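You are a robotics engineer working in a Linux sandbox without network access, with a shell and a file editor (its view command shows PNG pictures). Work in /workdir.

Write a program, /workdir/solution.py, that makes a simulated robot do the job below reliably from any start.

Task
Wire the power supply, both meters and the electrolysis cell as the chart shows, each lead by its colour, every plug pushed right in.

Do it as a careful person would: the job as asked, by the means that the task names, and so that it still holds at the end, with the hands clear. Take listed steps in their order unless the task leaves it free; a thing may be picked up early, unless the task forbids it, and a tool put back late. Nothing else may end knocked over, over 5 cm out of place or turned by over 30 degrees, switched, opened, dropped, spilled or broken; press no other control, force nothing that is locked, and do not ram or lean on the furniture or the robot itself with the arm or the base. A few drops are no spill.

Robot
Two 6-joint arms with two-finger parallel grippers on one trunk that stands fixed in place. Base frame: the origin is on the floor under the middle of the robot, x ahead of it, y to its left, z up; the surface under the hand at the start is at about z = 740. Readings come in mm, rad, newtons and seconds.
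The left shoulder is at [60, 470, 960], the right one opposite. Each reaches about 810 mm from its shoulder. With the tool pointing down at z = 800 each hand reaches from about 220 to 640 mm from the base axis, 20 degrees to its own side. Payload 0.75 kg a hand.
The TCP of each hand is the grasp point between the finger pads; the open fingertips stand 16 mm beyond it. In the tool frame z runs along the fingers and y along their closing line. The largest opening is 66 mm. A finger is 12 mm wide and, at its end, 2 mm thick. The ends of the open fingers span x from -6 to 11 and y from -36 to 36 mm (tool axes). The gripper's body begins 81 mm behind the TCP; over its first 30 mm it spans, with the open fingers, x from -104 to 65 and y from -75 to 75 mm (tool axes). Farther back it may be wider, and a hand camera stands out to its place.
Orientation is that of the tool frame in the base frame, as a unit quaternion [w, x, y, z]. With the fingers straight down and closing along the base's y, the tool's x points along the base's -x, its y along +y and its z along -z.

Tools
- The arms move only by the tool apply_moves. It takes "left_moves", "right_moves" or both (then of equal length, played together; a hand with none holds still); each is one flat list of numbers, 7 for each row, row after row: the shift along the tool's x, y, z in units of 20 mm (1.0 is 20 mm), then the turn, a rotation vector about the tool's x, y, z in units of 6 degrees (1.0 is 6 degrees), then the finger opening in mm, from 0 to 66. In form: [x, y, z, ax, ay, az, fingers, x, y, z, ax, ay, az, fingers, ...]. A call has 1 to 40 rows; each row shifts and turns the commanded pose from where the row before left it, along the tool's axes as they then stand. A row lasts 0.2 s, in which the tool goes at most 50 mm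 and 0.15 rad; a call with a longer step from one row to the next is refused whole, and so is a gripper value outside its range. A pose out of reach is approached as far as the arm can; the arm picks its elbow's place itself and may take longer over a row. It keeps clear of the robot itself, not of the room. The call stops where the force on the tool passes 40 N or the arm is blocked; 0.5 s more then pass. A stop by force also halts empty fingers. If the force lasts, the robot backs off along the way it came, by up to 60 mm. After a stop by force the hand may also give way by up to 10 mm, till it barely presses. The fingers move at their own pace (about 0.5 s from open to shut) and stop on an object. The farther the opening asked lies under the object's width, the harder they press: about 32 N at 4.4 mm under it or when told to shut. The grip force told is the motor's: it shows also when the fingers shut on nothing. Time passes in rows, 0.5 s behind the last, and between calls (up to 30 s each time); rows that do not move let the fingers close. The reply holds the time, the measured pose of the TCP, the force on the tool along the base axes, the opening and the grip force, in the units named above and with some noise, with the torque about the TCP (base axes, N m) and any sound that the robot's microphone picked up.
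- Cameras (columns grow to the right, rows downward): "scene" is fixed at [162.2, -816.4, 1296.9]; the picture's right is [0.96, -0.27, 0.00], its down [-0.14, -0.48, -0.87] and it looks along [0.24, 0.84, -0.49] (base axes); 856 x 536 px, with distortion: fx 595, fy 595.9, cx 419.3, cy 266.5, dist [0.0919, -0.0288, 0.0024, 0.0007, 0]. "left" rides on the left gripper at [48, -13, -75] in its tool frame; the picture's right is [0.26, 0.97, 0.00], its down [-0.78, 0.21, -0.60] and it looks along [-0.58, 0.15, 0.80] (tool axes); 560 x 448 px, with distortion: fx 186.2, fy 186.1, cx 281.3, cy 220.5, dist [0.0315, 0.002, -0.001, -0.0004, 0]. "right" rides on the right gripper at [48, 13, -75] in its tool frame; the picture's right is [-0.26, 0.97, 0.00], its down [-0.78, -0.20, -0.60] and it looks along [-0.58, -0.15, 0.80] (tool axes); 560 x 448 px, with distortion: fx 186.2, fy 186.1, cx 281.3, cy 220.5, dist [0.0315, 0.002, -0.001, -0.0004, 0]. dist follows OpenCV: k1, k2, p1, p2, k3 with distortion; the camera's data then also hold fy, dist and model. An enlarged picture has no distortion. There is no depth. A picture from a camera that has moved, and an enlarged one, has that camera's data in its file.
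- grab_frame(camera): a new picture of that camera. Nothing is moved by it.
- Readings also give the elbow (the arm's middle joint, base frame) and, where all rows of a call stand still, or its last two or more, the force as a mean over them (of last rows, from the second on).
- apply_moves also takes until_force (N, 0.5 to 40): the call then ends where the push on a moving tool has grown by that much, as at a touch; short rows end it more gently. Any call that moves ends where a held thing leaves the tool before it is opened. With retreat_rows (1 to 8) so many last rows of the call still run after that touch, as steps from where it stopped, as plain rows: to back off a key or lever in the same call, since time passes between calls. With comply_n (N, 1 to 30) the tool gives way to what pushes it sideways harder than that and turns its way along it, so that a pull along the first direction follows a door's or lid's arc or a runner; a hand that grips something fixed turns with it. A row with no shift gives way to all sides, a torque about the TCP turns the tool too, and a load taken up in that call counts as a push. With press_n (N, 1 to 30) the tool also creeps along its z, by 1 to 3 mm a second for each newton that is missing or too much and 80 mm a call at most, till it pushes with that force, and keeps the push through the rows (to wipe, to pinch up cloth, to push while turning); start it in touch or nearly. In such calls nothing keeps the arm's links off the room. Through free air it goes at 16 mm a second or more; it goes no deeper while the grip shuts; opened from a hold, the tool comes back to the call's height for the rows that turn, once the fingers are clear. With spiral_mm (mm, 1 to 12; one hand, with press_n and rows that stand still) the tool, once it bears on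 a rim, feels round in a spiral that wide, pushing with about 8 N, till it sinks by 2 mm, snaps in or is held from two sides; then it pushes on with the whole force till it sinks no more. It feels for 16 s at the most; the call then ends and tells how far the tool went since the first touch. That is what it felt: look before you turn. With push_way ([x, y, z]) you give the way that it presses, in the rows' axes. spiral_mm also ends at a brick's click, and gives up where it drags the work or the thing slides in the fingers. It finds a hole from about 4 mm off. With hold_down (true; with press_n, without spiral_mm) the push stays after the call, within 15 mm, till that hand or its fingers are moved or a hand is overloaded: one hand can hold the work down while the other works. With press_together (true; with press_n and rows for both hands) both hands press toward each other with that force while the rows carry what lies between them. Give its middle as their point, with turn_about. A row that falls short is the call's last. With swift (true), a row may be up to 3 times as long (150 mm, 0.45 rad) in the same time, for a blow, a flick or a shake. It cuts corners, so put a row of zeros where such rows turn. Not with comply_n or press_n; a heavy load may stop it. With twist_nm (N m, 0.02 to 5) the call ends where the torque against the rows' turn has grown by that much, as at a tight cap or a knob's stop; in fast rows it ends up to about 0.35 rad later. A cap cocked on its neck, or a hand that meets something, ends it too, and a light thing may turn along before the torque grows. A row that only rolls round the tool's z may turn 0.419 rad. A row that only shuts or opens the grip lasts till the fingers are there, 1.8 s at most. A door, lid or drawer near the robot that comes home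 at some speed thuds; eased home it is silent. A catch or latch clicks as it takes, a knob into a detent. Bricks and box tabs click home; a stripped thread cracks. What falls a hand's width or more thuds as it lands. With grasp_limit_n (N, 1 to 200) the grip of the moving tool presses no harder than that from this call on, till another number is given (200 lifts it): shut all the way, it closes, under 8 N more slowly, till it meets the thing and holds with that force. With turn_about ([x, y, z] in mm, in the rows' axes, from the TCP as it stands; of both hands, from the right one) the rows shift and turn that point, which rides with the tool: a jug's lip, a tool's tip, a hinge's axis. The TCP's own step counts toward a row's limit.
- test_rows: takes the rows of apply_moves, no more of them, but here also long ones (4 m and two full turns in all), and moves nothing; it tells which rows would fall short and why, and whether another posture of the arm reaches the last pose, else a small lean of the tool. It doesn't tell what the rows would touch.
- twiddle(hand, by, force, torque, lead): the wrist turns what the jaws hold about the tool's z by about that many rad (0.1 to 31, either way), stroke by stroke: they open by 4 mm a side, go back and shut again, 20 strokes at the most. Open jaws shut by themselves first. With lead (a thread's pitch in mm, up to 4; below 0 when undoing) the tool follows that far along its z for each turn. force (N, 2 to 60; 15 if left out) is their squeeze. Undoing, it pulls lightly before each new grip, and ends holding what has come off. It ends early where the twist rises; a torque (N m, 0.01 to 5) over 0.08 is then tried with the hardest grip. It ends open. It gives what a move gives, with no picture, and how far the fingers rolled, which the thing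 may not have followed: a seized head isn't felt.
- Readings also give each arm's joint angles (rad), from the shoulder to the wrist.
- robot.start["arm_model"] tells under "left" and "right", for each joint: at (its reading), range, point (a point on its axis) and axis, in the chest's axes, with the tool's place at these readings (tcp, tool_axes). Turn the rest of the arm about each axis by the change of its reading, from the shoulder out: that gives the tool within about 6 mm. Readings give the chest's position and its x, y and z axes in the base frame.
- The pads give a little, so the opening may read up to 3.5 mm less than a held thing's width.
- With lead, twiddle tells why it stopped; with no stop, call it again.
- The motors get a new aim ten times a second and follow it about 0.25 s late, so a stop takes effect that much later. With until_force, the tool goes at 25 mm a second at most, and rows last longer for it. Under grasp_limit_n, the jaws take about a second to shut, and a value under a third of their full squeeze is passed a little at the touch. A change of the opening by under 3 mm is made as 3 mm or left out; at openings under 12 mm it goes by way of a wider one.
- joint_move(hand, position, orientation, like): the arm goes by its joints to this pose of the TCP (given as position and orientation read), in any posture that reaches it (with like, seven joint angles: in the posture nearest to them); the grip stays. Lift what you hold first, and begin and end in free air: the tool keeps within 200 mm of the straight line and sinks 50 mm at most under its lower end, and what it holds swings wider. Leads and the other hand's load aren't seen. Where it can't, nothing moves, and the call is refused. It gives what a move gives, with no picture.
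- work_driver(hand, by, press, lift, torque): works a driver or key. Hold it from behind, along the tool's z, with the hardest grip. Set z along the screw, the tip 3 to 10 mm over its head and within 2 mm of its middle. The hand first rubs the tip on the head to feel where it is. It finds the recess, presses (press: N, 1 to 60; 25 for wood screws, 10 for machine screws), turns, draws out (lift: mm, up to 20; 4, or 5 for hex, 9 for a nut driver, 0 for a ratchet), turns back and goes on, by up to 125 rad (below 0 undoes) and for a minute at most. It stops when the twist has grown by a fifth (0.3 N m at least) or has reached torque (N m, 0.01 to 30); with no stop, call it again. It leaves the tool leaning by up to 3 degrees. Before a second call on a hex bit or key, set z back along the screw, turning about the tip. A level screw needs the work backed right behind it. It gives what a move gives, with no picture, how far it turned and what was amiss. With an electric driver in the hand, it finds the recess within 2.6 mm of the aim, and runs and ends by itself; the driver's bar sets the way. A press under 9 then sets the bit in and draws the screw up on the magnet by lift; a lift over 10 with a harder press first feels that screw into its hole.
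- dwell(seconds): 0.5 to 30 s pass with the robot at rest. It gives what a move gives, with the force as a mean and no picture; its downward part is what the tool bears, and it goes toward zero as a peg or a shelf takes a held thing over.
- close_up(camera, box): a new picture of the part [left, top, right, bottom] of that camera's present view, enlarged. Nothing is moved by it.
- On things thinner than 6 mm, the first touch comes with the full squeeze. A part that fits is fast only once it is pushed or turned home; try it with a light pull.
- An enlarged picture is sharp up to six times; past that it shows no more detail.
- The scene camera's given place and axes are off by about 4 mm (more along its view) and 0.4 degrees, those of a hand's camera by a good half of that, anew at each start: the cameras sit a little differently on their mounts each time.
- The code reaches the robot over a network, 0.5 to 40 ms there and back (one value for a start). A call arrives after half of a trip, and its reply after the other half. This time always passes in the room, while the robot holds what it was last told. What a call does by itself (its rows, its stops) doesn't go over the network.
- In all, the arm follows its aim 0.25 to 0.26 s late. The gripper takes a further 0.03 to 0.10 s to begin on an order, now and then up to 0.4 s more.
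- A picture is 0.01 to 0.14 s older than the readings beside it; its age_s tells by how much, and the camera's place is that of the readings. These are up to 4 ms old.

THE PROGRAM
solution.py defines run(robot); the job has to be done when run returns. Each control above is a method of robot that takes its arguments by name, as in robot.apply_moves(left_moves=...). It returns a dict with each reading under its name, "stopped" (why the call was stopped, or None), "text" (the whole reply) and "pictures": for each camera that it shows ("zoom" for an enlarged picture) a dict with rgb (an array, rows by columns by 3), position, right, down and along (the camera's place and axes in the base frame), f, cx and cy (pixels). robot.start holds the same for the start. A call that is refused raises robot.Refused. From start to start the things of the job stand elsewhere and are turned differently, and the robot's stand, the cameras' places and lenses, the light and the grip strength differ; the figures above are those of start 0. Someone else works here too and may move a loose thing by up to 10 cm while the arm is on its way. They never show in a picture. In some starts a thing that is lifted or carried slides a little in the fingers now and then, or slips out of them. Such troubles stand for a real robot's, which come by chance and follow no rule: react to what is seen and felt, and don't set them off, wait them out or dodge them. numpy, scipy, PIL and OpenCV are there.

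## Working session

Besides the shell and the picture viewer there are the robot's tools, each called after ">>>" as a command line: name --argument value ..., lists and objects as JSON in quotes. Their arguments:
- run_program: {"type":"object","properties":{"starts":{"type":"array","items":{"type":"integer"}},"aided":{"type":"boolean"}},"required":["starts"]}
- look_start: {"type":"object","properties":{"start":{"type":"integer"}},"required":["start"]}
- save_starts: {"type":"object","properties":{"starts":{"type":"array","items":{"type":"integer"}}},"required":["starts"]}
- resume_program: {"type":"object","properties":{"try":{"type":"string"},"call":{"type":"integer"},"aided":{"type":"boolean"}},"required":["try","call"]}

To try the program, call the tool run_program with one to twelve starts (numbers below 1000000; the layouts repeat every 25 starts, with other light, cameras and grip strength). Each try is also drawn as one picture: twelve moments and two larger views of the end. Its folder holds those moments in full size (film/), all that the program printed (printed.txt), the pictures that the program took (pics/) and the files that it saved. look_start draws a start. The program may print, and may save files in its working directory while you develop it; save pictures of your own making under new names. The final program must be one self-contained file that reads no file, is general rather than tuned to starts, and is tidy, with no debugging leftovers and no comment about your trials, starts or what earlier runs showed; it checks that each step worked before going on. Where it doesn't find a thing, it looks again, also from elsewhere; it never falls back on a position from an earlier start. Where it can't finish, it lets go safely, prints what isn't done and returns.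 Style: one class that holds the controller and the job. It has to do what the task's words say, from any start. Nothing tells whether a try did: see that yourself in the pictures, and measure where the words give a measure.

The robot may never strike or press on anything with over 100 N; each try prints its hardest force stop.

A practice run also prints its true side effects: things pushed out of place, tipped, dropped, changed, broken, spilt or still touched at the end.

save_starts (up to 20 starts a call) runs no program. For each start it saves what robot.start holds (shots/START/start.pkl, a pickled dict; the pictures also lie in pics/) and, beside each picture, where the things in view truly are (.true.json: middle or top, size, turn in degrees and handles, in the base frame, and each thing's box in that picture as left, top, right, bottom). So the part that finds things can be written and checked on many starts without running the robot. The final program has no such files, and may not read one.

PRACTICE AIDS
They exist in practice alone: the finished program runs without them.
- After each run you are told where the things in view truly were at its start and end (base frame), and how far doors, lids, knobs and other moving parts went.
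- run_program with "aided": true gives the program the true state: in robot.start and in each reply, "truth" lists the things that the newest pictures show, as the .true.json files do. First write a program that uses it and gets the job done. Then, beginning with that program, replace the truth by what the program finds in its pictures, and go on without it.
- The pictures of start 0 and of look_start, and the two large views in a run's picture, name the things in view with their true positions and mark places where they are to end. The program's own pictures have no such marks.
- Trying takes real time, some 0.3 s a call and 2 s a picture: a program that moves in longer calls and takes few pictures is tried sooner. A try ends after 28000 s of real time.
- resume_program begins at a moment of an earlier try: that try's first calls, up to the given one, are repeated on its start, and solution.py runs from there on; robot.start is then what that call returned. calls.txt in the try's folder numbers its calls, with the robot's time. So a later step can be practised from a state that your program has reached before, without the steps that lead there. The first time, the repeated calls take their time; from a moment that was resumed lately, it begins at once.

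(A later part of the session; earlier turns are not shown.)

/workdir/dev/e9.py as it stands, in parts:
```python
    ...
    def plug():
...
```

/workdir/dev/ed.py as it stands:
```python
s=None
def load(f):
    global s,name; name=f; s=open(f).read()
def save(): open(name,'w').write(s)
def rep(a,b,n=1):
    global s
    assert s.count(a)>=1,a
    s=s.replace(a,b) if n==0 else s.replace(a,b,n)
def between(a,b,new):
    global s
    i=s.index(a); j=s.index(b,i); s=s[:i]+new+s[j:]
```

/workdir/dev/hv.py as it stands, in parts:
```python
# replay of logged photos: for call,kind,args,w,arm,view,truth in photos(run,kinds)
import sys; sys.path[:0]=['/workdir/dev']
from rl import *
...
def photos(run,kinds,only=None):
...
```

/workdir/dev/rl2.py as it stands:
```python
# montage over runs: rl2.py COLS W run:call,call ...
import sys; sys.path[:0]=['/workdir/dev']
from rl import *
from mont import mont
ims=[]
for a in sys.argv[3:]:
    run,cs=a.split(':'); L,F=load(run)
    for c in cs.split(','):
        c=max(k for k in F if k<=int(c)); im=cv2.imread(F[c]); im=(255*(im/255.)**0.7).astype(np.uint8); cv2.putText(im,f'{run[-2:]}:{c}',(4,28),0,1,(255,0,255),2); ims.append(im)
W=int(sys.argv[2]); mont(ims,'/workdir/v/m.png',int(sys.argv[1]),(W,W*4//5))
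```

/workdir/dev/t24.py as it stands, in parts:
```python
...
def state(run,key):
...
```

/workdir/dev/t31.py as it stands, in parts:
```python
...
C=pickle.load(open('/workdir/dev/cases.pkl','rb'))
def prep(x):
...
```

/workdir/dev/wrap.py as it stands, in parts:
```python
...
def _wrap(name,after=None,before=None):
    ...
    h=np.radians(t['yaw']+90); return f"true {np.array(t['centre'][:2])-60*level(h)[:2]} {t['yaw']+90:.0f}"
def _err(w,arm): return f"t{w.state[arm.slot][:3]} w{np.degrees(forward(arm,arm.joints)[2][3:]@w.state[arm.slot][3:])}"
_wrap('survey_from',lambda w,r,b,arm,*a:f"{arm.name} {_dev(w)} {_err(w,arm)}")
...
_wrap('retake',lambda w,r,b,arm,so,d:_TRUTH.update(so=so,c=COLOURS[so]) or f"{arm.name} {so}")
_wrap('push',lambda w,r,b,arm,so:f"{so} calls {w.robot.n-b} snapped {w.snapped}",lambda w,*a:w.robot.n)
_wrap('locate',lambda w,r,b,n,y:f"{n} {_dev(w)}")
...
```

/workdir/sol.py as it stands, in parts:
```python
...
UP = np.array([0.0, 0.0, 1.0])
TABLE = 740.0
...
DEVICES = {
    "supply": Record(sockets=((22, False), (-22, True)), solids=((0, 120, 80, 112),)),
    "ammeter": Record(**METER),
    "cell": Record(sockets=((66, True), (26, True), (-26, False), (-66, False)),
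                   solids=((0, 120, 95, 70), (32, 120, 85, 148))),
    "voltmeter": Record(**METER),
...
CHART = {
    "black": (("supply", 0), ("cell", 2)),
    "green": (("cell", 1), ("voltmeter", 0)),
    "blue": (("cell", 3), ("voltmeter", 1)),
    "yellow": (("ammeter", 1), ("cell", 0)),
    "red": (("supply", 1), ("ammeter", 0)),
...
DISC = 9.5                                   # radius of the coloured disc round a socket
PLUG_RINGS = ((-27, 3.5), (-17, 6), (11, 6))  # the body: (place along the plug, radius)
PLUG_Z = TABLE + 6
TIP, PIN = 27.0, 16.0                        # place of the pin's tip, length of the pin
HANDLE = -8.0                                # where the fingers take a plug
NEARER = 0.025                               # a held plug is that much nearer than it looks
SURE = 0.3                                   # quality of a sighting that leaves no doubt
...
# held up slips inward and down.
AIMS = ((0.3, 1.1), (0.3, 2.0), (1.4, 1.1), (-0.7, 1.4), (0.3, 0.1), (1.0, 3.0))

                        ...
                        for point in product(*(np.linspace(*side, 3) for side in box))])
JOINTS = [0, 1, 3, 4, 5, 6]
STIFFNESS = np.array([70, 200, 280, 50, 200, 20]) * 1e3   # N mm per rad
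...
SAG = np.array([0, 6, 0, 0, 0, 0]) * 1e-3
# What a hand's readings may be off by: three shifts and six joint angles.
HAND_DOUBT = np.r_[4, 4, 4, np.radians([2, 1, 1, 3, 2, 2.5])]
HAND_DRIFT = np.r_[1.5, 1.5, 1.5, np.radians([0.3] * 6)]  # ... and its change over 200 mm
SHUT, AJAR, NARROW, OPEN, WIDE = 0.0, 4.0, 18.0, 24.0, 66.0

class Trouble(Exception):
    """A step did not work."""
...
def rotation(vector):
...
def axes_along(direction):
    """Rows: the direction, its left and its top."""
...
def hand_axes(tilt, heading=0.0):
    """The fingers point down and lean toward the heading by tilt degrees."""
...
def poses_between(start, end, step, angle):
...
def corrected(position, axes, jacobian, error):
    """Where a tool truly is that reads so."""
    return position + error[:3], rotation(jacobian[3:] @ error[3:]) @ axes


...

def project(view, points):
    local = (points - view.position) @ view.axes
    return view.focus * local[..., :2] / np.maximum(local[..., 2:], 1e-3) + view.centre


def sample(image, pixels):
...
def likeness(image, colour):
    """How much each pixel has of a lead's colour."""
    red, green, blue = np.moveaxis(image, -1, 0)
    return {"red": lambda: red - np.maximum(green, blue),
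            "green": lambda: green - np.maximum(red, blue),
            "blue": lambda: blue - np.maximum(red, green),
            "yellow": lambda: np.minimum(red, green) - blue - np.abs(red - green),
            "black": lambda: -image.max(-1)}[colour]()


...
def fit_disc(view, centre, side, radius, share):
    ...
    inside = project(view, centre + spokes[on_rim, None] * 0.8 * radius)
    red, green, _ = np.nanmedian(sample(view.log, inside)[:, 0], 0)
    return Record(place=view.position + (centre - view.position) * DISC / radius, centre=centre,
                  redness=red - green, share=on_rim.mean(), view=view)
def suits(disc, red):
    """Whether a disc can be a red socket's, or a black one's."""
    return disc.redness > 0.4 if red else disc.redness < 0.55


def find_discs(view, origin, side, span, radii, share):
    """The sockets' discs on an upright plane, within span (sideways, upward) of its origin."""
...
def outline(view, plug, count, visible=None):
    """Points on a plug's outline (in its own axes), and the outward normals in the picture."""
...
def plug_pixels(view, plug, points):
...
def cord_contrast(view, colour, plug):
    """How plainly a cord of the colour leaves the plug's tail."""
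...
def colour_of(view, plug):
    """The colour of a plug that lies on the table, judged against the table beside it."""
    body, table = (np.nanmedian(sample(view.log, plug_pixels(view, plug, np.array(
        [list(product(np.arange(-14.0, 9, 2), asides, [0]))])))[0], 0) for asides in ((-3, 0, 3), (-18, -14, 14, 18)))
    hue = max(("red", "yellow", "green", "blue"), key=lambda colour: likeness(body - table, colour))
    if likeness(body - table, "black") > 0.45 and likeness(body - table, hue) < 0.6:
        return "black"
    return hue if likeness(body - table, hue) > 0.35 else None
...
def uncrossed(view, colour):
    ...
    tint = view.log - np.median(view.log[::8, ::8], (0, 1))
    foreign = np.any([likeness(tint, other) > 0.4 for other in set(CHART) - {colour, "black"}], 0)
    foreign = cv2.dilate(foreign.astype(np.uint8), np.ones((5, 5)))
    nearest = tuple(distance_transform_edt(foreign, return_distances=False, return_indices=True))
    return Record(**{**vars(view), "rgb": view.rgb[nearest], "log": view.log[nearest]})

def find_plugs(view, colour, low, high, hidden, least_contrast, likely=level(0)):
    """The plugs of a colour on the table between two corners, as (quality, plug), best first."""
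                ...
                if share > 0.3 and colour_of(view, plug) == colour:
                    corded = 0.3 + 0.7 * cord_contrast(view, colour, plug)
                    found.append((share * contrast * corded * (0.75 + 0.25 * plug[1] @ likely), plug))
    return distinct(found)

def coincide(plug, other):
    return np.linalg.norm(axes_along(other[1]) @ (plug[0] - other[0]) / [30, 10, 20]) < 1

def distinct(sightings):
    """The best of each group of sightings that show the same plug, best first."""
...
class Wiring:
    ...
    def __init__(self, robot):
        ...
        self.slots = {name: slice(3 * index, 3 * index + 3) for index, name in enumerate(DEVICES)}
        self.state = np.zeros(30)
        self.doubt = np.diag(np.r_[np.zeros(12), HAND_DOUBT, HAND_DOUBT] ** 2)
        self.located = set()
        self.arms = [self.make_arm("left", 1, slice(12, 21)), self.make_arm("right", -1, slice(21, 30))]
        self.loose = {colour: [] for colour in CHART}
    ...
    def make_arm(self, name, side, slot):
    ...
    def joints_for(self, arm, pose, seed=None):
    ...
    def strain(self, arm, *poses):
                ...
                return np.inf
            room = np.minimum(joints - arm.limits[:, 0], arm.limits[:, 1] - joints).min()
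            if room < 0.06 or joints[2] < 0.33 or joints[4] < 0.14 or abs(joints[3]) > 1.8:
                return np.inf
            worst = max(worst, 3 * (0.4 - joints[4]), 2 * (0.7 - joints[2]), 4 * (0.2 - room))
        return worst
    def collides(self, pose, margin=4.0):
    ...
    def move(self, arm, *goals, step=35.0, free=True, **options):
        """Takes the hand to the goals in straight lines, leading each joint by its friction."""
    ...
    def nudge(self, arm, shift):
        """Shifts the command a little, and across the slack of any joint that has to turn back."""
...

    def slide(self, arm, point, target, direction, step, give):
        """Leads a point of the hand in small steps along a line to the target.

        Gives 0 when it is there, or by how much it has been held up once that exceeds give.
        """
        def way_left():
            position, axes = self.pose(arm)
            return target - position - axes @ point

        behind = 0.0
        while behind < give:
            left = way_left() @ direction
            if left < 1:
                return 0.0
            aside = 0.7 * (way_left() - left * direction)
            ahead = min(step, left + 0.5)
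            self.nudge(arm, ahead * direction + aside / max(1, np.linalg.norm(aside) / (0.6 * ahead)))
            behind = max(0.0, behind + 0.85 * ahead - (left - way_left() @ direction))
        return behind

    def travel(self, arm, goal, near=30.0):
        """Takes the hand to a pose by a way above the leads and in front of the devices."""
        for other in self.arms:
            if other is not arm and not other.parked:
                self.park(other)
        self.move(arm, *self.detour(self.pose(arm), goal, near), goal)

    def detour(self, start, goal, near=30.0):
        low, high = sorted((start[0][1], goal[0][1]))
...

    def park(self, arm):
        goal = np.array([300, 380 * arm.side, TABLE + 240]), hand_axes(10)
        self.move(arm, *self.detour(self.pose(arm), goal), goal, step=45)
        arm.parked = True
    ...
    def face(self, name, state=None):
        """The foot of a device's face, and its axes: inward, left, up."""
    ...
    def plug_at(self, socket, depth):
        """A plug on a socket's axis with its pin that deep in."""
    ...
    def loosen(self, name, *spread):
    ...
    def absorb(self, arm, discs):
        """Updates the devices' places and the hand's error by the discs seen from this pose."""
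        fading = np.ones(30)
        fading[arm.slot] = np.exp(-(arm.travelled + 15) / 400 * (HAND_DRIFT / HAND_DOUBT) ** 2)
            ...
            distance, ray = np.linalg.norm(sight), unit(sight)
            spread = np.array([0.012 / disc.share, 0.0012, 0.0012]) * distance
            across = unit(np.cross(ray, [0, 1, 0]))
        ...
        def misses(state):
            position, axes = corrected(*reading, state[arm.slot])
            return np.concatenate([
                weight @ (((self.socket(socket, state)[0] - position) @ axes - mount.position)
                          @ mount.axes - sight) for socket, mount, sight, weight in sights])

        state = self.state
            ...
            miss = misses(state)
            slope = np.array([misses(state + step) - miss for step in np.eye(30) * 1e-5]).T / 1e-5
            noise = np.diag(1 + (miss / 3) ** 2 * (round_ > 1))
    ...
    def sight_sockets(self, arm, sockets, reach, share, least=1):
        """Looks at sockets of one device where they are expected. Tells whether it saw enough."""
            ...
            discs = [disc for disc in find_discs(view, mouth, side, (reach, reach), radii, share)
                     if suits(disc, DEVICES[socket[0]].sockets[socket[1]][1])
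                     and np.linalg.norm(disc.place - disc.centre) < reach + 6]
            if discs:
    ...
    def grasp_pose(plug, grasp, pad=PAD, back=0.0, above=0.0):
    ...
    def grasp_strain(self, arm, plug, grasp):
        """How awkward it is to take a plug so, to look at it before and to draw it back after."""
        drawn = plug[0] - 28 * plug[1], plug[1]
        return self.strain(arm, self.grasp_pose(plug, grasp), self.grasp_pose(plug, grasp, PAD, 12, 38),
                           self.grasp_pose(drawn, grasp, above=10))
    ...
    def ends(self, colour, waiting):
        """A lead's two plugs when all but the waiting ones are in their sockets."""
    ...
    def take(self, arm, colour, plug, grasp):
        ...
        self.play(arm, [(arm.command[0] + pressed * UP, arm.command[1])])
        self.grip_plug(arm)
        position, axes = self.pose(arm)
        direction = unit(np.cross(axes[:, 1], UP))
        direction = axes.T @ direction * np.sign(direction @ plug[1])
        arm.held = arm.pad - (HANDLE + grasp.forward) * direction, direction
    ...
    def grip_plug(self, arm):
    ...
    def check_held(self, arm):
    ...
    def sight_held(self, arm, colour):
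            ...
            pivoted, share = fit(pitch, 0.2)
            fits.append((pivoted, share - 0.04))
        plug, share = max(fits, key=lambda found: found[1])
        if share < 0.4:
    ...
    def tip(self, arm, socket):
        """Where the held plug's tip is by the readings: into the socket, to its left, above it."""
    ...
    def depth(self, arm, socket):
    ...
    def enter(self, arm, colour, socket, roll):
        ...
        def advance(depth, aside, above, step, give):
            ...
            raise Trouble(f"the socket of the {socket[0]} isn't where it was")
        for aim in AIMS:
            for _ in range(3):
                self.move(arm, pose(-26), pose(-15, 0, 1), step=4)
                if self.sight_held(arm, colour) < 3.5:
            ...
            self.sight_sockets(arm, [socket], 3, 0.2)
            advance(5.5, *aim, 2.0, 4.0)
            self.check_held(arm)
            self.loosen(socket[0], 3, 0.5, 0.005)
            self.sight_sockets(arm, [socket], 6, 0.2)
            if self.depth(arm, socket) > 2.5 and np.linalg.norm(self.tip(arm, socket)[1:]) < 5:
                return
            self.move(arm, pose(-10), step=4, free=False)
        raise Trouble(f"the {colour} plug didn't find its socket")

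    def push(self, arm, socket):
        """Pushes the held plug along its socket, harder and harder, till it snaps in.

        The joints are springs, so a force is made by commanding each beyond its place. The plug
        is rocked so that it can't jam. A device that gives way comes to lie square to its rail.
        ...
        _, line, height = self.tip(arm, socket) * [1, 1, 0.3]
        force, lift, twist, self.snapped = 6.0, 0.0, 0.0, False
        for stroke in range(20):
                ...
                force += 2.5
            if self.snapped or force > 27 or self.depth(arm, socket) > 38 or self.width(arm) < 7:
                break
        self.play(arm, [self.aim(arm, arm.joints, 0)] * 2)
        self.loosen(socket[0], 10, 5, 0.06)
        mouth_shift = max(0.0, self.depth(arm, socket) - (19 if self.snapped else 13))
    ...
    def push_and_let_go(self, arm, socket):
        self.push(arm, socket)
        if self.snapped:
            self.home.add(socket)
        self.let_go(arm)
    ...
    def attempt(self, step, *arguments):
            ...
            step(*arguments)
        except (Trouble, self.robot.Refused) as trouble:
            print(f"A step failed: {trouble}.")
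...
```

View /workdir/v/m.png

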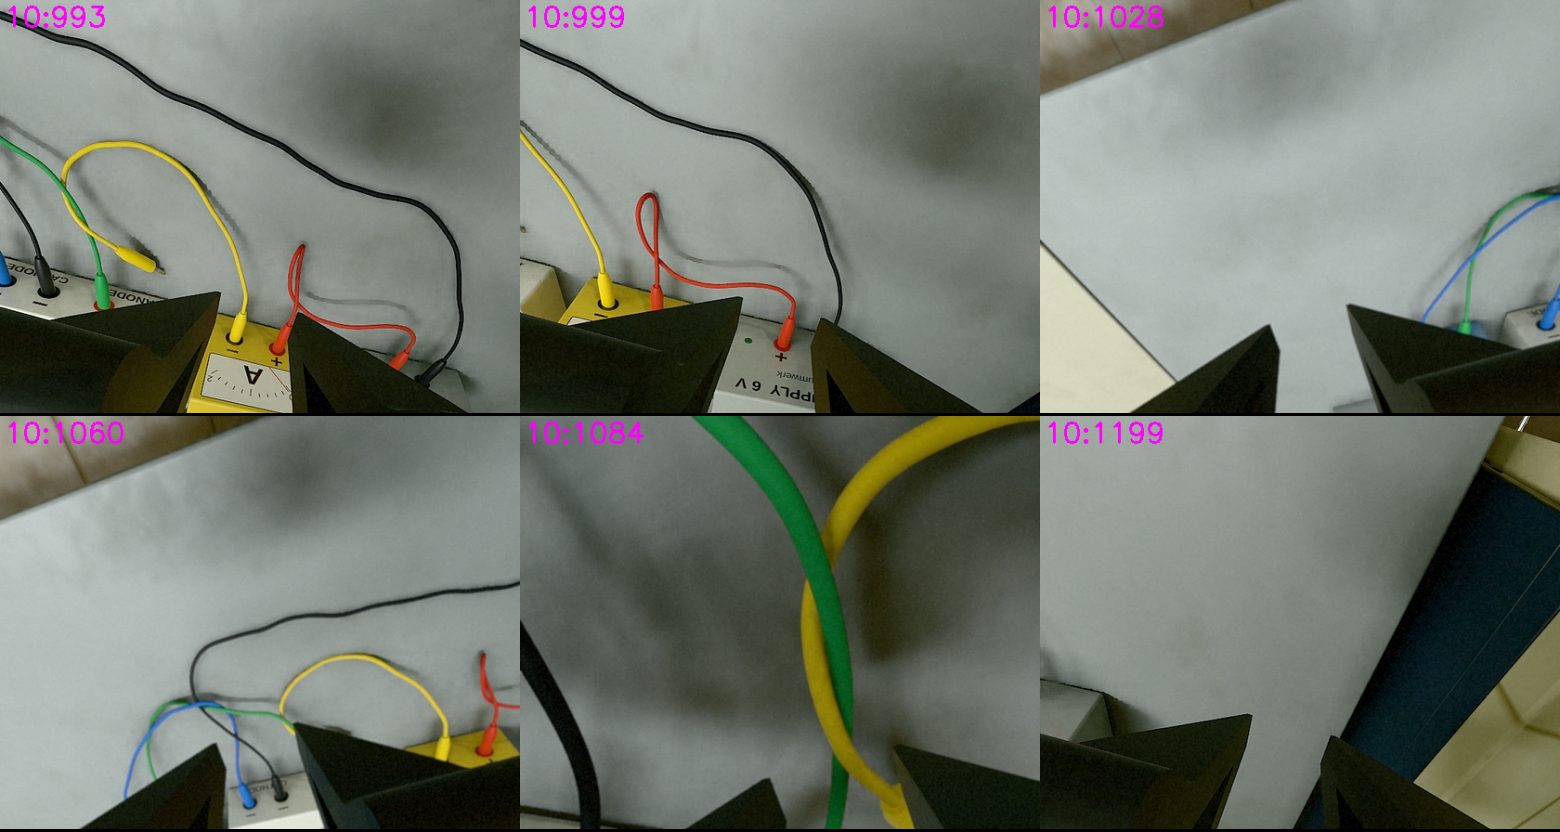

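```bash
cd /workdir; cp sol.py dev/sol_024.py; cat > /tmp/e1.py <<'EOF'
import sys; sys.path.insert(0,'/workdir/dev')
from ed import *
import ed
load('/workdir/sol.py')
# --- C: disc size bias
rep('''# What a hand's readings may be off by: three shifts and six joint angles.
HAND_DOUBT = np.r_[4, 4, 4, np.radians([2, 1, 1, 3, 2, 2.5])]
HAND_DRIFT = np.r_[1.5, 1.5, 1.5, np.radians([0.3] * 6)]  # ... and its change over 200 mm
''','''# What a hand may be off by: three shifts, six joint angles and the size its camera sees discs in.
HAND_DOUBT = np.r_[4, 4, 4, np.radians([2, 1, 1, 3, 2, 2.5]), 0.01]
HAND_DRIFT = np.r_[1.5, 1.5, 1.5, np.radians([0.3] * 6), 0.003]   # its change over 200 mm
''')
rep('rotation(jacobian[3:] @ error[3:]) @ axes','rotation(jacobian[3:] @ error[3:9]) @ axes')
rep('self.state = np.zeros(30)','self.state = np.zeros(32)')
rep('slice(12, 21)), self.make_arm("right", -1, slice(21, 30))','slice(12, 22)), self.make_arm("right", -1, slice(22, 32))')
rep('fading = np.ones(30)','fading = np.ones(len(self.state))')
rep('np.eye(30) * 1e-5','np.eye(len(state)) * 1e-5')
rep('''            return np.concatenate([
                weight @ (((self.socket(socket, state)[0] - position) @ axes - mount.position)
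                          @ mount.axes - sight) for socket, mount, sight, weight in sights])
''','''            scale = 1 + state[arm.slot][-1]
            return np.concatenate([
                weight @ (((self.socket(socket, state)[0] - position) @ axes - mount.position)
                          @ mount.axes * scale - sight) for socket, mount, sight, weight in sights])
''')
rep('np.array([0.012 / disc.share, 0.0012, 0.0012])','np.array([0.009 / disc.share, 0.0012, 0.0012])')
# --- B: slide by force
between('    def slide(self','    def travel(','''    def slide(self, arm, point, target, direction, step, give):
        """Leads a point of the hand in small steps along a line to the target.

        Gives 0 when it is there, or else how far the command has run on after something held it up.
        """
        def way_left():
            position, axes = self.pose(arm)
            return target - position - axes @ point

        def load():
            return -direction @ self.reading[arm.name + "_ft_force"]

        behind, lightest = 0.0, load()
        while behind < give and load() < lightest + TOUCH:
            left, lightest = way_left() @ direction, min(lightest, load())
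            if left < 1:
                return 0.0
            aside = 0.7 * (way_left() - left * direction)
            ahead = min(step, left + 0.5)
            self.nudge(arm, ahead * direction + aside / max(1, np.linalg.norm(aside) / (0.6 * ahead)))
            behind = max(0.0, behind + 0.85 * ahead - (left - way_left() @ direction))
        return max(behind, 0.5)

''')
rep('SHUT, AJAR','TOUCH = 9.0                                  # so much more force than before is a firm touch\nSHUT, AJAR')
# --- A: entry
rep('''        for aim in AIMS:
            for _ in range(3):
''','''        self.snapped, shallowest = False, np.inf
        for aim in AIMS:
            for _ in range(3):
''')
between('''            advance(5.5, *aim, 2.0, 4.0)''','''        raise Trouble(f"the {colour} plug didn't find''','''            advance(5.5, *aim, 2.0, 4.0)
            self.loosen(socket[0], 3, 0.5, 0.005)
            self.sight_sockets(arm, [socket], 6, 0.2)
            shallowest = min(shallowest, self.depth(arm, socket))
            # A pin that is in the mouth goes on under a light push; one on the rim doesn't.
            self.push(arm, socket, 6, 9)
            self.check_held(arm)
            self.sight_sockets(arm, [socket], 8, 0.2)
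            depth, *off = self.tip(arm, socket)
            if self.snapped or (depth > np.clip(shallowest + 4, 1, 4.5) and np.linalg.norm(off) < 5):
                return
            self.move(arm, pose(-10), step=4, free=False)
''')
rep('''    def push(self, arm, socket):
        """Pushes the held plug along its socket, harder and harder, till it snaps in.
''','''    def push(self, arm, socket, force, most):
        """Pushes the held plug along its socket, harder and harder, till it snaps in or the most is reached.
''')
rep('force, lift, twist, self.snapped = 6.0, 0.0, 0.0, False','lift = twist = 0.0')
rep('if self.snapped or force > 27 or','if self.snapped or force > most or')
rep('self.loosen(socket[0], 10, 5, 0.06)','self.loosen(socket[0], *most * np.array([0.35, 0.15, 0.002]))')
rep('''        self.push(arm, socket)
        if self.snapped:
''','''        if not self.snapped:
            self.push(arm, socket, 8.5, 27)
        if self.snapped:
''')
rep('''        self.grip_plug(arm)
        position, axes = self.pose(arm)
        return axes.T''','''        self.grip_plug(arm)
        self.snapped = False
        position, axes = self.pose(arm)
        return axes.T''')
rep('AIMS = ((0.3, 1.1), (0.3, 2.0), (1.4, 1.1), (-0.7, 1.4), (0.3, 0.1), (1.0, 3.0))','AIMS = ((0.3, 1.0), (0.3, 2.2), (0.3, -0.1), (1.6, 1.2), (-0.9, 1.2))')
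rep('NEARER = 0.025 ','NEARER = 0.02  ')
# --- H
rep('''            fits.append((pivoted, share - 0.04))
''','''            fits.append((pivoted, share - (0.06 if pivoted[1] @ plug[1] < 0.99 else 1)))
''')
# --- G
rep('''    def travel(self, arm, goal, near=30.0):''','''    def travel(self, arm, goal, near=30.0):''')
rep('self.move(arm, *self.detour(self.pose(arm), goal, near), goal)','self.move(arm, *self.detour(arm, goal, near), goal)')
rep('self.move(arm, *self.detour(self.pose(arm), goal), goal, step=45)','self.move(arm, *self.detour(arm, goal), goal, step=45)')
between('    def detour(','    def park(','''    def detour(self, arm, goal, near=30.0):
        """The corners of a way to the goal that is clear of the devices and of the joints' ends."""
        start = self.pose(arm)
        low, high = sorted((start[0][1], goal[0][1]))
        faces = [self.face(name)[0] for name in self.located]
        front = min([x for x, y, _ in faces if low - 140 < y < high + 140], default=np.inf) - 75
        ways = [[(np.array([min(x, front), y, max(z, TABLE + height)]), axes)
                 for (x, y, z), axes in (start, goal)] for height in (85, 140, 190)]
        upright = (np.array([330, np.clip((low + high) / 2, -420, 420), TABLE + 170]), hand_axes(15))
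        ways += [[first, upright, last] for first, last in ways]
        if np.linalg.norm((goal[0] - start[0])[:2]) < near:
            ways.insert(0, [start])
        clear = []
        for way in ways:
            poses = [pose for leg in zip(way, way[1:] + [goal]) for pose in poses_between(*leg, 20, 0.15)]
            if not any(self.collides(pose, 0) for pose in poses):
                clear.append([pose for pose in way if pose is not start])
                if self.can_follow(arm, poses):
                    return clear[-1]
        if not clear:
            raise Trouble("a device is in the hand's way")
        return clear[0]

    def can_follow(self, arm, poses):
        joints = arm.joints
        for pose in poses:
            joints = self.joints_for(arm, pose, joints)
            if joints is None or room(arm, joints) < 0.03:
                return False
        return True

''')
rep('''            room = np.minimum(joints - arm.limits[:, 0], arm.limits[:, 1] - joints).min()
            if room < 0.06 or''','''            if room(arm, joints) < 0.06 or''')
rep('4 * (0.2 - room))','4 * (0.2 - room(arm, joints)))')
rep('''def project(view, points):''','''def room(arm, joints):
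    """How far the joint nearest to its end still is from it."""
    return np.minimum(joints - arm.limits[:, 0], arm.limits[:, 1] - joints).min()


def project(view, points):''')
# --- D
rep('JOINTS = [0, 1','''FINGER_POINTS = np.array(list(product((-2, 7), (-13, 13), np.arange(-50, 17, 6))))
JOINTS = [0, 1''')
rep('''        drawn = plug[0] - 28 * plug[1], plug[1]
        return self.strain''','''        position, axes = self.grasp_pose(plug, grasp)
        fingers = position + (FINGER_POINTS @ axes.T)[:, None] + np.outer([0, 10, 20, 30], UP)
        for socket in self.plugged:
            middle, inward = self.plug_at(socket, PIN)
            along, aside, above = np.moveaxis((fingers - middle) @ axes_along(inward).T, -1, 0)
            if np.any((along > -TIP - 4) & (np.hypot(aside, above) < 9)):
                return np.inf
        drawn = plug[0] - 28 * plug[1], plug[1]
        return self.strain''')
# --- I
rep('except (Trouble, self.robot.Refused) as trouble:','except (Trouble, self.robot.Refused, ValueError, cv2.error) as trouble:')
save()
load('/workdir/dev/wrap.py')
rep("w.state[arm.slot][3:])}\"","w.state[arm.slot][3:9])} s{100*w.state[arm.slot][9]:.1f}\"")
rep("_wrap('push',lambda w,r,b,arm,so:f\"{so} calls","_wrap('push',lambda w,r,b,arm,so,f0,f1:f\"{'light' if f1<20 else ''}{so} calls")
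save()
EOF
python3 /tmp/e1.py; cat > dev/t33.py <<'EOF'
from hv import *
run=sys.argv[1]; only=[int(x) for x in sys.argv[2:]]
for c,k,a,w,arm,view,T in photos(run,['sight_sockets'],only):
    so=a['sockets'][0]; side=w.face(so[0])[1][1]
    D=find_discs(view,w.socket(so)[0],side,(a['reach'],)*2,(DISC,),0.2)
    print(c,so,a['reach'],[(round(float(d.redness),2),round(float(d.share),2),d.centre-w.socket(so)[0],round(float(np.linalg.norm(d.place-d.centre)),1)) for d in D])
EOF
cd dev; python3 t33.py 024s16 730 791 852 912 974 1059; python3 rl2.py 3 400 024s16:730,791,852,912,974,1059
```

```text
730 ('supply', 0) 10 [(0.58, 0.76, array([ 0. , -0.8, -1.2]), 0.5)]
791 ('supply', 0) 10 [(0.63, 0.62, array([ 0.1, -1.3, -1.2]), 0.5)]
852 ('supply', 0) 10 [(0.58, 0.79, array([ 0.1, -1.2, -1.4]), 0.9)]
912 ('supply', 0) 10 [(0.64, 0.74, array([ 0.1, -1.3, -1.5]), 0.9)]
974 ('supply', 0) 10 [(0.59, 0.78, array([ 0.1, -1. , -1.8]), 0.7)]
1059 ('supply', 0) 10 [(0.44, 0.62, array([ 0.1, -1.1, -1.4]), 0.3)]
```

View /workdir/v/m.png

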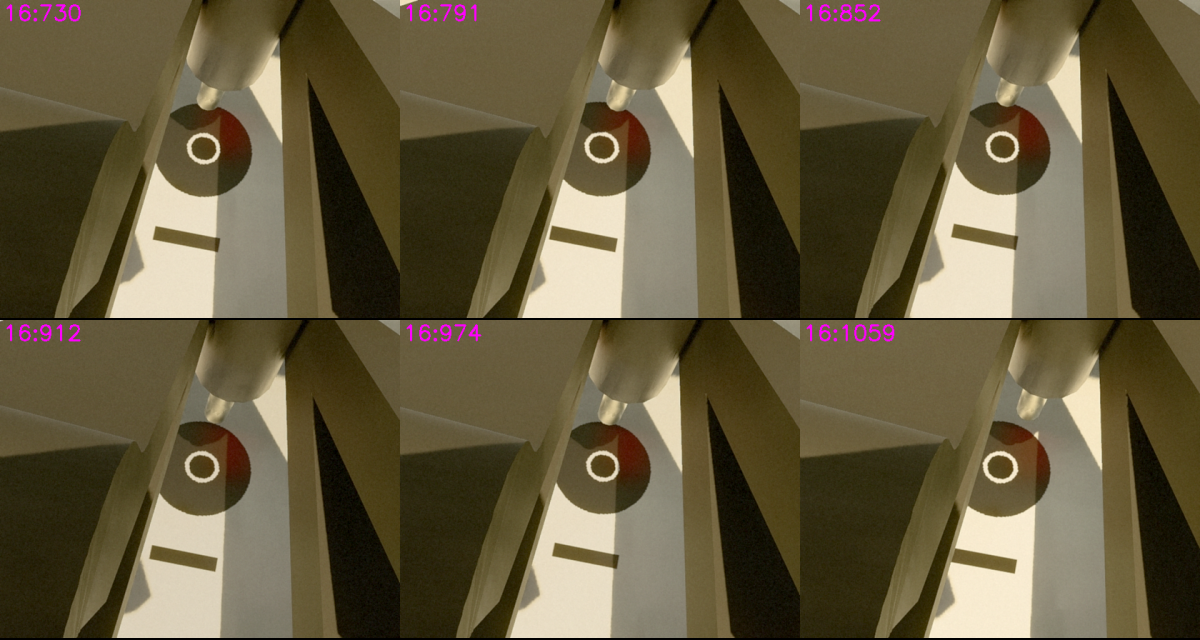

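```bash
cd /workdir; cat > /tmp/e2.py <<'EOF'
import sys; sys.path.insert(0,'/workdir/dev')
from ed import *
load('/workdir/sol.py')
rep('''    red, green, _ = np.nanmedian(sample(view.log, inside)[:, 0], 0)
''','''    red, green, _ = sample(view.log, inside)[:, 0].T
''')
rep('''    """Whether a disc can be a red socket's, or a black one's."""
    return disc.redness > 0.4 if red else disc.redness < 0.55
''','''    """Whether a disc can be a red socket's, or a black one's, which may mirror something red."""
    return np.nanmedian(disc.redness) > 0.4 if red else np.nanpercentile(disc.redness, 25) < 0.55
''')
rep('''                     if suits(disc, DEVICES[socket[0]].sockets[socket[1]][1])
''','''                     if (reach <= 10 or suits(disc, DEVICES[socket[0]].sockets[socket[1]][1]))
''')
save()
EOF
python3 /tmp/e2.py; cd dev; cat t30.py; time python3 t31.py black v
```

```text
# cache of finder cases: python3 t30.py -> cases.pkl  (view, colour, low, high, hidden, least, likely, truths)
from hv import *
import random
random.seed(1); C=[]
for run in runs('020','021','024'):
    A=[]
    for c,k,a,w,arm,view,T in photos(run,['overview','sight_loose']):
        colour=a['colour']; tp=[t for t in tplugs(T,colour) if t[0][2]<756]
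        off=[]
        if k=='overview':
            low,high=np.clip([[a['x']-130,a['y']-170],[a['x']+130,a['y']+170]],*WORKSPACE); least=.38; likely=level(0)
        else: p=a['plug']; low,high,least,likely=p[0]-50,p[0]+50,.45,p[1]
        hid=w.hidden(view); keep=[]
        for t in tp:
            px=project(view,t[0]+np.outer([-27,0,20],t[1])).astype(int)
            inside=np.all((t[0][:2]>low[:2]+12)&(t[0][:2]<high[:2]-12)) and np.all((px>3)&(px<np.array(view.size)-3)) and not hid[px[:,1],px[:,0]].any()
            keep.append((t,inside))
        key=(k,colour,tuple(tuple(t[0]) for t in tp),tuple(np.round(view.position/40)))
        if key in [x['key'] for x in A]: continue
        v=Record(**vars(view)); v.rgb=v.rgb.astype(np.float16); v.log=None; v.mount=Record(axes=view.mount.axes)
        A.append(dict(key=key,run=run,c=c,k=k,colour=colour,view=v,low=low,high=high,hid=np.packbits(hid),least=least,likely=likely,T=keep))
    B=[x for x in A if x['colour']=='black']; O=[x for x in A if x['colour']!='black']
    B=[x for x in B if any(i for _,i in x['T'])][:14]+random.sample(B,min(2,len(B)))
    C+=B+random.sample(O,min(7,len(O)))
pickle.dump(C,open('cases.pkl','wb')); print(len(C),sum(x['colour']=='black' for x in C))
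overview 154 missed 5 q<.15 8 q<.3 21 median q 0.53 |head|>5: 7 false 208 >.1 86 >.2 2 >.3 0
sight_loose 20 missed 0 q<.15 0 q<.3 3 median q 0.54 |head|>5: 0 false 5 >.1 0 >.2 0 >.3 0
174=024s10:340(0.28/0.21) 240=024s129:925(0.00/0.08) 257=024s16:705(0.11/0.00) 289=024s7:29(0.00/0.16) 291=024s7:35(0.00/0.15) 293=024s7:40(0.17/0.25) 294=024s7:45(0.00/0.16) 300=024s7:227(0.11/0.12) 302=024s7:234(0.00/0.16) 304=024s7:227(0.11/0.12)
real	1m47.554s
user	3m22.492s
sys	0m4.726s
```

```bash
cd /workdir/dev; python3 t32.py 240 257 289 293 294 300 174
```

```text
240 contrast 0.38 share 0.69 black cord 0.94 body [36.3 30.1 13.5] table [89.  81.7 61.9] off [-8.4 13.8]
257 contrast 0.48 share 0.52 black cord 0.11 body [31.6 23.2  7.8] table [96.7 91.5 71.3] off [-11.9   4.8]
289 contrast 0.32 share 0.42 None cord 0.82 body [35.  28.3  4.6] table [87.7 81.7 56.9] off [ 3.3 10.4]
293 contrast 0.43 share 0.37 black cord 0.98 body [30.1 26.5  6.7] table [94.5 96.3 77.9] off [4.1 7.8]
294 contrast 0.35 share 0.66 None cord 0.96 body [41.5 33.   9.1] table [81.4 75.5 47.5] off [0.3 5. ]
300 contrast 0.49 share 0.47 black cord 0.68 body [27.3 23.   6.2] table [93.3 94.9 76.3] off [4.3 3.9]
174 contrast 0.81 share 0.82 black cord 0.26 body [19.2 23.9 23. ] table [103.9 112.5 120. ] off [-2.7 -5. ]
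```

View /workdir/v/m.png

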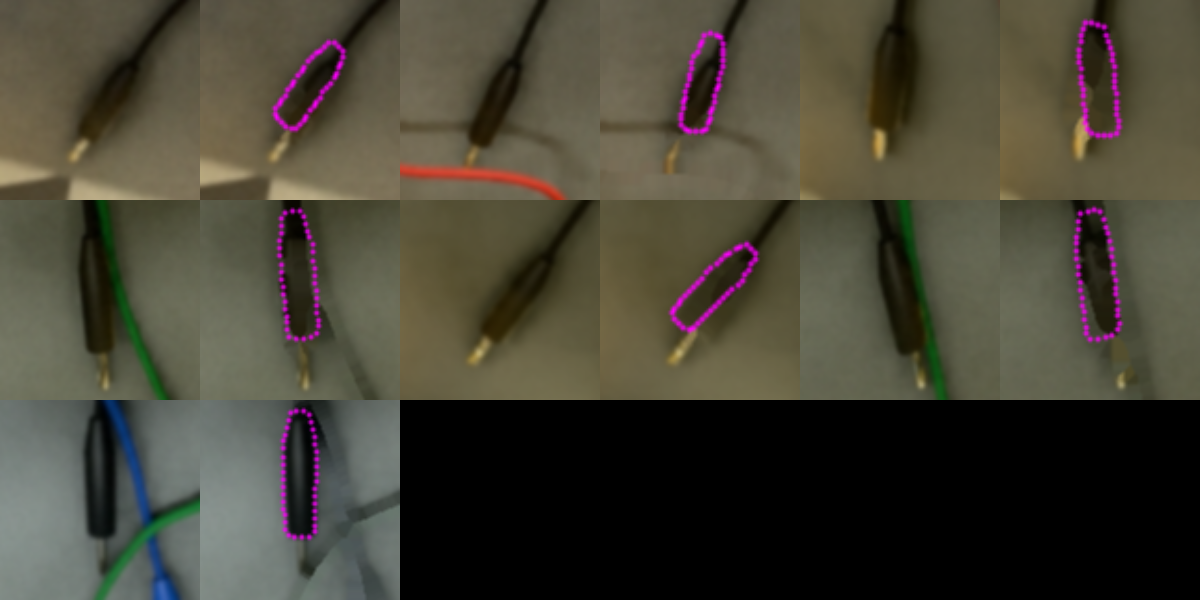

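```bash
cd /workdir; cat > /tmp/e3.py <<'EOF'
import sys; sys.path.insert(0,'/workdir/dev')
from ed import *
load('/workdir/sol.py')
rep('''    foreign = np.any([likeness(tint, other) > 0.4 for other in set(CHART) - {colour, "black"}], 0)
''','''    foreign = np.any([(likeness(tint, other) > 0.4) & ((other != "yellow") | (tint[..., 0] > -0.25))
                      for other in set(CHART) - {colour, "black"}], 0)
''')
rep('''    if likeness(body - table, "black") > 0.45 and likeness(body - table, hue) < 0.6:
''','''    if likeness(body - table, "black") > 0.45 and (hue == "yellow" or likeness(body - table, hue) < 0.6):
''')
save()
EOF
python3 /tmp/e3.py; cd dev; python3 t31.py black v; sed -i 's/"black": lambda: -image.max(-1)}/"black": lambda: -image.mean(-1)}/' ../sol.py;  python3 t31.py black v; python3 t32.py 240 257 289 293 294 300
```

```text
overview 154 missed 2 q<.15 4 q<.3 13 median q 0.57 |head|>5: 3 false 265 >.1 111 >.2 16 >.3 0
sight_loose 20 missed 0 q<.15 1 q<.3 1 median q 0.58 |head|>5: 0 false 5 >.1 0 >.2 0 >.3 0
0=020s10:29(0.70/0.28) 3=020s10:229(0.89/0.22) 90=021s10:29(0.65/0.29) 96=021s10:29(0.65/0.29) 170=024s10:29(0.53/0.26) 173=024s10:287(0.79/0.23) 174=024s10:340(0.28/0.21) 185=024s109:29(0.24/0.20) 197=024s118:29(0.37/0.22) 199=024s118:95(0.80/0.22) 200=024s118:95(0.80/0.22) 235=024s129:766(0.37/0.22) 236=024s129:768(0.27/0.22) 240=024s129:925(0.00/0.21) 253=024s16:29(0.30/0.22) 291=024s7:35(0.00/0.17) 293=024s7:40(0.48/0.23) 298=024s7:201(0.11/0.00)
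overview 154 missed 0 q<.15 1 q<.3 5 median q 0.62 |head|>5: 1 false 268 >.1 109 >.2 15 >.3 0
sight_loose 20 missed 0 q<.15 0 q<.3 0 median q 0.58 |head|>5: 0 false 9 >.1 0 >.2 0 >.3 0
0=020s10:29(0.70/0.28) 3=020s10:229(0.90/0.24) 90=021s10:29(0.66/0.29) 96=021s10:29(0.66/0.29) 170=024s10:29(0.55/0.27) 173=024s10:287(0.79/0.21) 185=024s109:29(0.27/0.21) 197=024s118:29(0.36/0.22) 199=024s118:95(0.82/0.22) 200=024s118:95(0.82/0.22) 220=024s123:1082(0.10/0.00) 235=024s129:766(0.45/0.23) 236=024s129:768(0.34/0.24) 240=024s129:925(0.31/0.22) 253=024s16:29(0.44/0.24) 293=024s7:40(0.51/0.24)
240 contrast 0.58 share 0.59 black cord 0.95 body [39.5 30.6 10.7] table [92.7 84.7 61.9] off [-1.9 14.5]
257 contrast 0.81 share 0.82 black cord 0.99 body [31.8 22.6  4.4] table [97.7 91.5 71.5] off [-2.8  3.8]
289 contrast 0.54 share 0.57 black cord 0.99 body [39.8 32.1  5.4] table [88.3 82.3 57.5] off [1.8 7.3]
293 contrast 0.73 share 0.71 black cord 0.99 body [30.4 25.8  8.6] table [96.5 98.1 79.7] off [8.5 5.3]
294 contrast 0.66 share 0.89 black cord 0.99 body [40.8 32.5  5. ] table [83.7 77.7 49.1] off [4.5 9.3]
300 contrast 0.79 share 0.85 black cord 0.94 body [28.4 24.3  6.9] table [93.6 94.9 75.7] off [10.3  6. ]
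```

View /workdir/v/m.png

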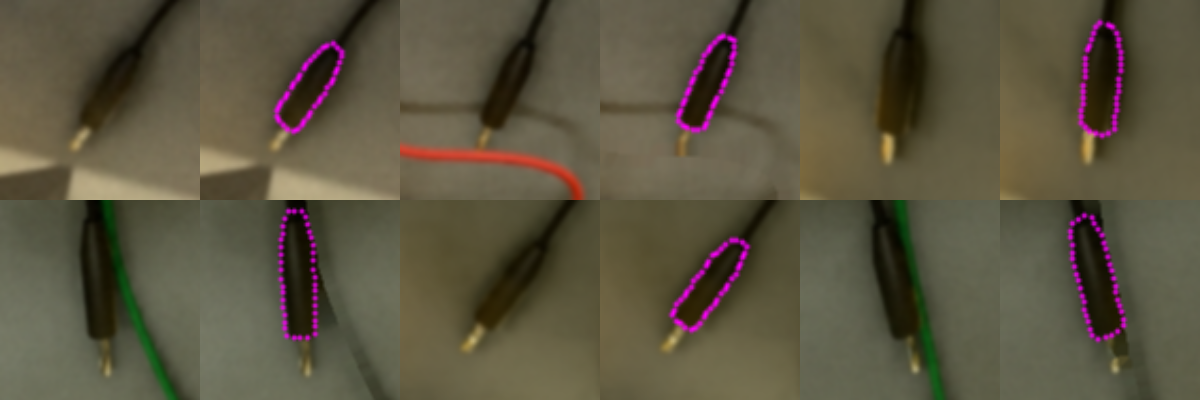

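```bash
cd /workdir; cat > /tmp/e4.py <<'EOF'
import sys; sys.path.insert(0,'/workdir/dev')
from ed import *
load('/workdir/sol.py')
rep('''                    corded = 0.3 + 0.7 * cord_contrast(view, colour, plug)
''','''                    behind, ahead = (cord_contrast(view, colour, (plug[0], plug[1] * end)) for end in (1, -1))
                    corded = (0.3 + 0.7 * behind) * (1 - 0.6 * ahead ** 2)
''')
rep('/ [30, 10, 20]) < 1','/ [32, 19, 20]) < 1')
save()
EOF
python3 /tmp/e4.py; cd dev; python3 t31.py black v; python3 t31.py other v; cat t26.py
```

```text
overview 154 missed 0 q<.15 1 q<.3 5 median q 0.62 |head|>5: 1 false 266 >.1 99 >.2 15 >.3 0
sight_loose 20 missed 0 q<.15 0 q<.3 0 median q 0.58 |head|>5: 0 false 9 >.1 0 >.2 0 >.3 0
0=020s10:29(0.70/0.28) 3=020s10:229(0.90/0.24) 90=021s10:29(0.66/0.29) 96=021s10:29(0.66/0.29) 170=024s10:29(0.55/0.27) 173=024s10:287(0.79/0.21) 185=024s109:29(0.27/0.21) 197=024s118:29(0.36/0.22) 199=024s118:95(0.82/0.22) 200=024s118:95(0.82/0.22) 220=024s123:1082(0.10/0.00) 235=024s129:766(0.45/0.23) 236=024s129:768(0.34/0.24) 240=024s129:925(0.31/0.22) 253=024s16:29(0.44/0.24) 293=024s7:40(0.51/0.22)
overview 113 missed 3 q<.15 3 q<.3 5 median q 0.56 |head|>5: 1 false 9 >.1 4 >.2 3 >.3 2
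sight_loose 19 missed 1 q<.15 1 q<.3 1 median q 0.78 |head|>5: 0 false 1 >.1 0 >.2 0 >.3 0
32=020s11:620(0.00/0.03) 190=024s109:830(0.00/0.00) 230=024s123:677(0.75/0.29) 305=024s7:307(0.00/0.42)
from hv import *
from multiprocessing import Pool
def job(run):
    out=[]
    for c,k,a,w,arm,view,T in photos(run,['sight_held']):
        colour=a['colour']; plug=a['plug']; tp=tplugs(T,colour)
        if not tp: continue
        t=min(tp,key=lambda t:np.linalg.norm(t[0]-plug[0]))
        near=np.sign(arm.camera.position[1])
        vis=lambda p:(p[:,0]<-17)|((p[:,0]>3)&(p[:,1]*near<2))
        start=best_start(view,colour,plug,np.arange(-8,8.1,1),np.arange(-3,3.1,.75),[0])[1]
        r=[]
        for d in (0.03,0.2):
            p,s=fit_plug(view,colour,plug,np.array([3,2,2,.015,d]),start,vis); r+=[np.degrees(np.arcsin(p[1][2])),s]
        out.append((run,c,colour,np.degrees(np.arcsin(plug[1][2])),t[2],*r))
    return out
O=sum(Pool(2).map(job,runs('020','021')),[])
A=np.array([o[3:] for o in O]); flat=np.abs(A[:,1]-A[:,0])<2
print(len(A),'flat err tight',(A[flat,2]-A[flat,1]).mean().round(2),(A[flat,2]-A[flat,1]).std().round(2),'free',(A[flat,4]-A[flat,1]).mean().round(2),(A[flat,4]-A[flat,1]).std().round(2), 'max',np.abs(A[flat,4]-A[flat,0]).max().round(1))
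for o in O:
    if abs(o[4]-o[3])>3.5 or abs(o[7]-o[3])>4.5: print(o[0],o[1],o[2],'prior %.1f true %d tight %.1f (%.2f) free %.1f (%.2f)'%o[3:])
```

```bash
cd /workdir/dev; cat > t34.py <<'EOF'
# show false sightings > thr for cases
from t31 import *
ims=[]
for i in map(int,sys.argv[1:]):
    x=C[i]; v,hid=prep(x); F=find_plugs(v,x['colour'],x['low'],x['high'],hid,x['least'],x['likely'])
    for q,p in F:
        if q<.18 or any(np.linalg.norm((p[0]-t[0])[:2])<24 and p[1]@t[1]>.9 for t,_ in x['T']): continue
        px=project(v,p[0]); R=int(70*v.focus[0]/np.linalg.norm(p[0]-v.position))
        im=np.ascontiguousarray((255*(v.rgb[...,::-1]/255)**.7).astype(np.uint8))
        for u in plug_pixels(v,p,outline(v,p,24)[0]): cv2.circle(im,tuple(u.astype(int)),1,(255,0,255),-1)
        im=cv2.resize(cv2.getRectSubPix(im,(2*R,2*R),tuple(map(float,px))),(220,220)); cv2.putText(im,f'{i} {q:.2f}',(2,16),0,.6,(0,255,255),1); ims.append(im)
while len(ims)%6: ims.append(ims[0]*0)
cv2.imwrite('/workdir/v/m.png',np.vstack([np.hstack(ims[i:i+6]) for i in range(0,len(ims),6)]))
EOF
python3 t34.py 0 3 173 185 197 199 235 240 253 293 230 305
```

```text
(no output)
```

View /workdir/v/m.png

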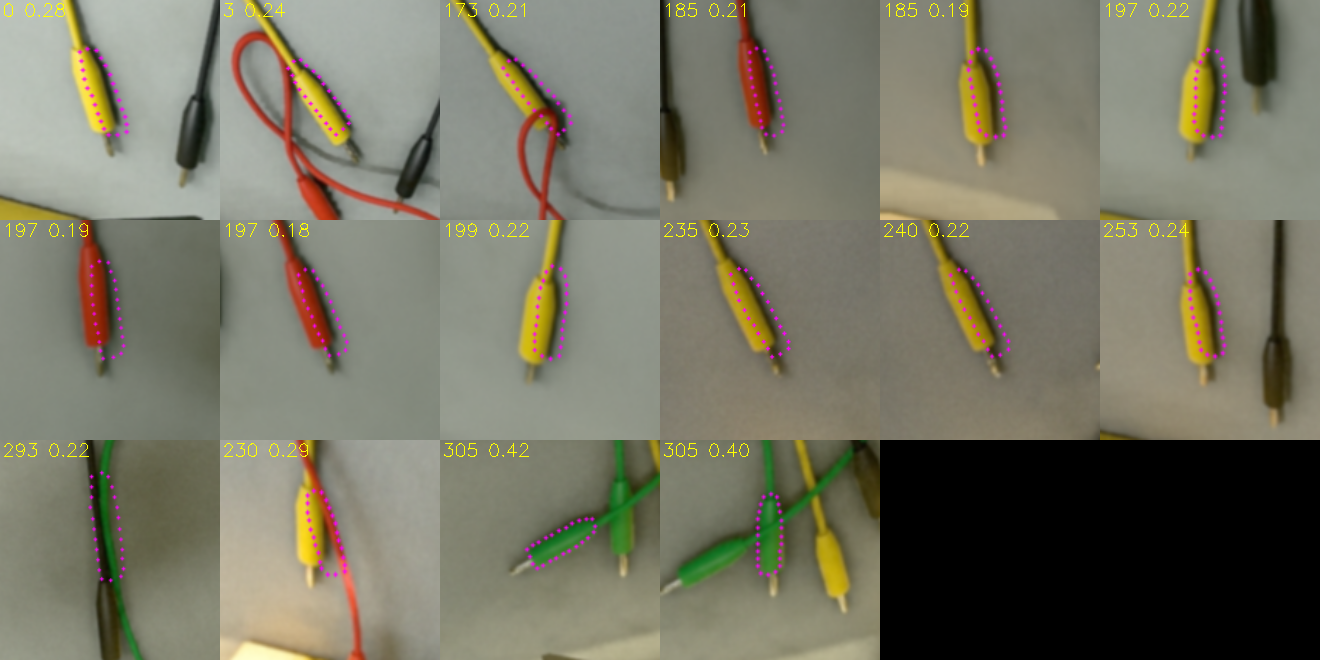

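```bash
cd /workdir; cat > /tmp/e5.py <<'EOF'
import sys; sys.path.insert(0,'/workdir/dev')
from ed import *
load('/workdir/sol.py')
rep('''"log": view.log[nearest]})''','''"log": view.log[nearest],
                     "painted": np.float32(foreign)})''')
between('''                    behind, ahead = (cord''','''    return distinct(found)''','''                    painted = np.nanmean(sample(view.painted, plug_pixels(view, plug, PLUG_BODY)))
                    found.append((share * contrast * (0.3 + 0.7 * cord_contrast(view, colour, plug))
                                  * min(1, 1.4 - 1.35 * painted) * (0.75 + 0.25 * plug[1] @ likely), plug))
''')
between('''    body, table = (np.nanmedian(''','''    hue = max(''','''    beside = np.hstack([PLUG_BODY * [1, 0.7, 1] + [0, aside, 0] for aside in (-16, 16)])
    body, table = (np.nanmedian(sample(view.log, plug_pixels(view, plug, points))[0], 0)
                   for points in (PLUG_BODY, beside))
''')
rep('''PLUG_Z = TABLE + 6''','''PLUG_BODY = np.array([list(product(np.arange(-14.0, 9, 2), (-3, 0, 3), [0]))])
PLUG_Z = TABLE + 6''')
save()
EOF
python3 /tmp/e5.py; cd dev; python3 t31.py black v; python3 t31.py other v
```

```text
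overview 154 missed 0 q<.15 1 q<.3 5 median q 0.62 |head|>5: 1 false 270 >.1 28 >.2 0 >.3 0
sight_loose 20 missed 0 q<.15 0 q<.3 0 median q 0.58 |head|>5: 0 false 9 >.1 0 >.2 0 >.3 0
220=024s123:1082(0.09/0.00)
overview 113 missed 3 q<.15 3 q<.3 5 median q 0.56 |head|>5: 1 false 9 >.1 4 >.2 3 >.3 2
sight_loose 19 missed 1 q<.15 1 q<.3 1 median q 0.78 |head|>5: 0 false 0 >.1 0 >.2 0 >.3 0
32=020s11:620(0.00/0.04) 190=024s109:830(0.00/0.00) 230=024s123:677(0.75/0.25) 305=024s7:307(0.00/0.42)
```

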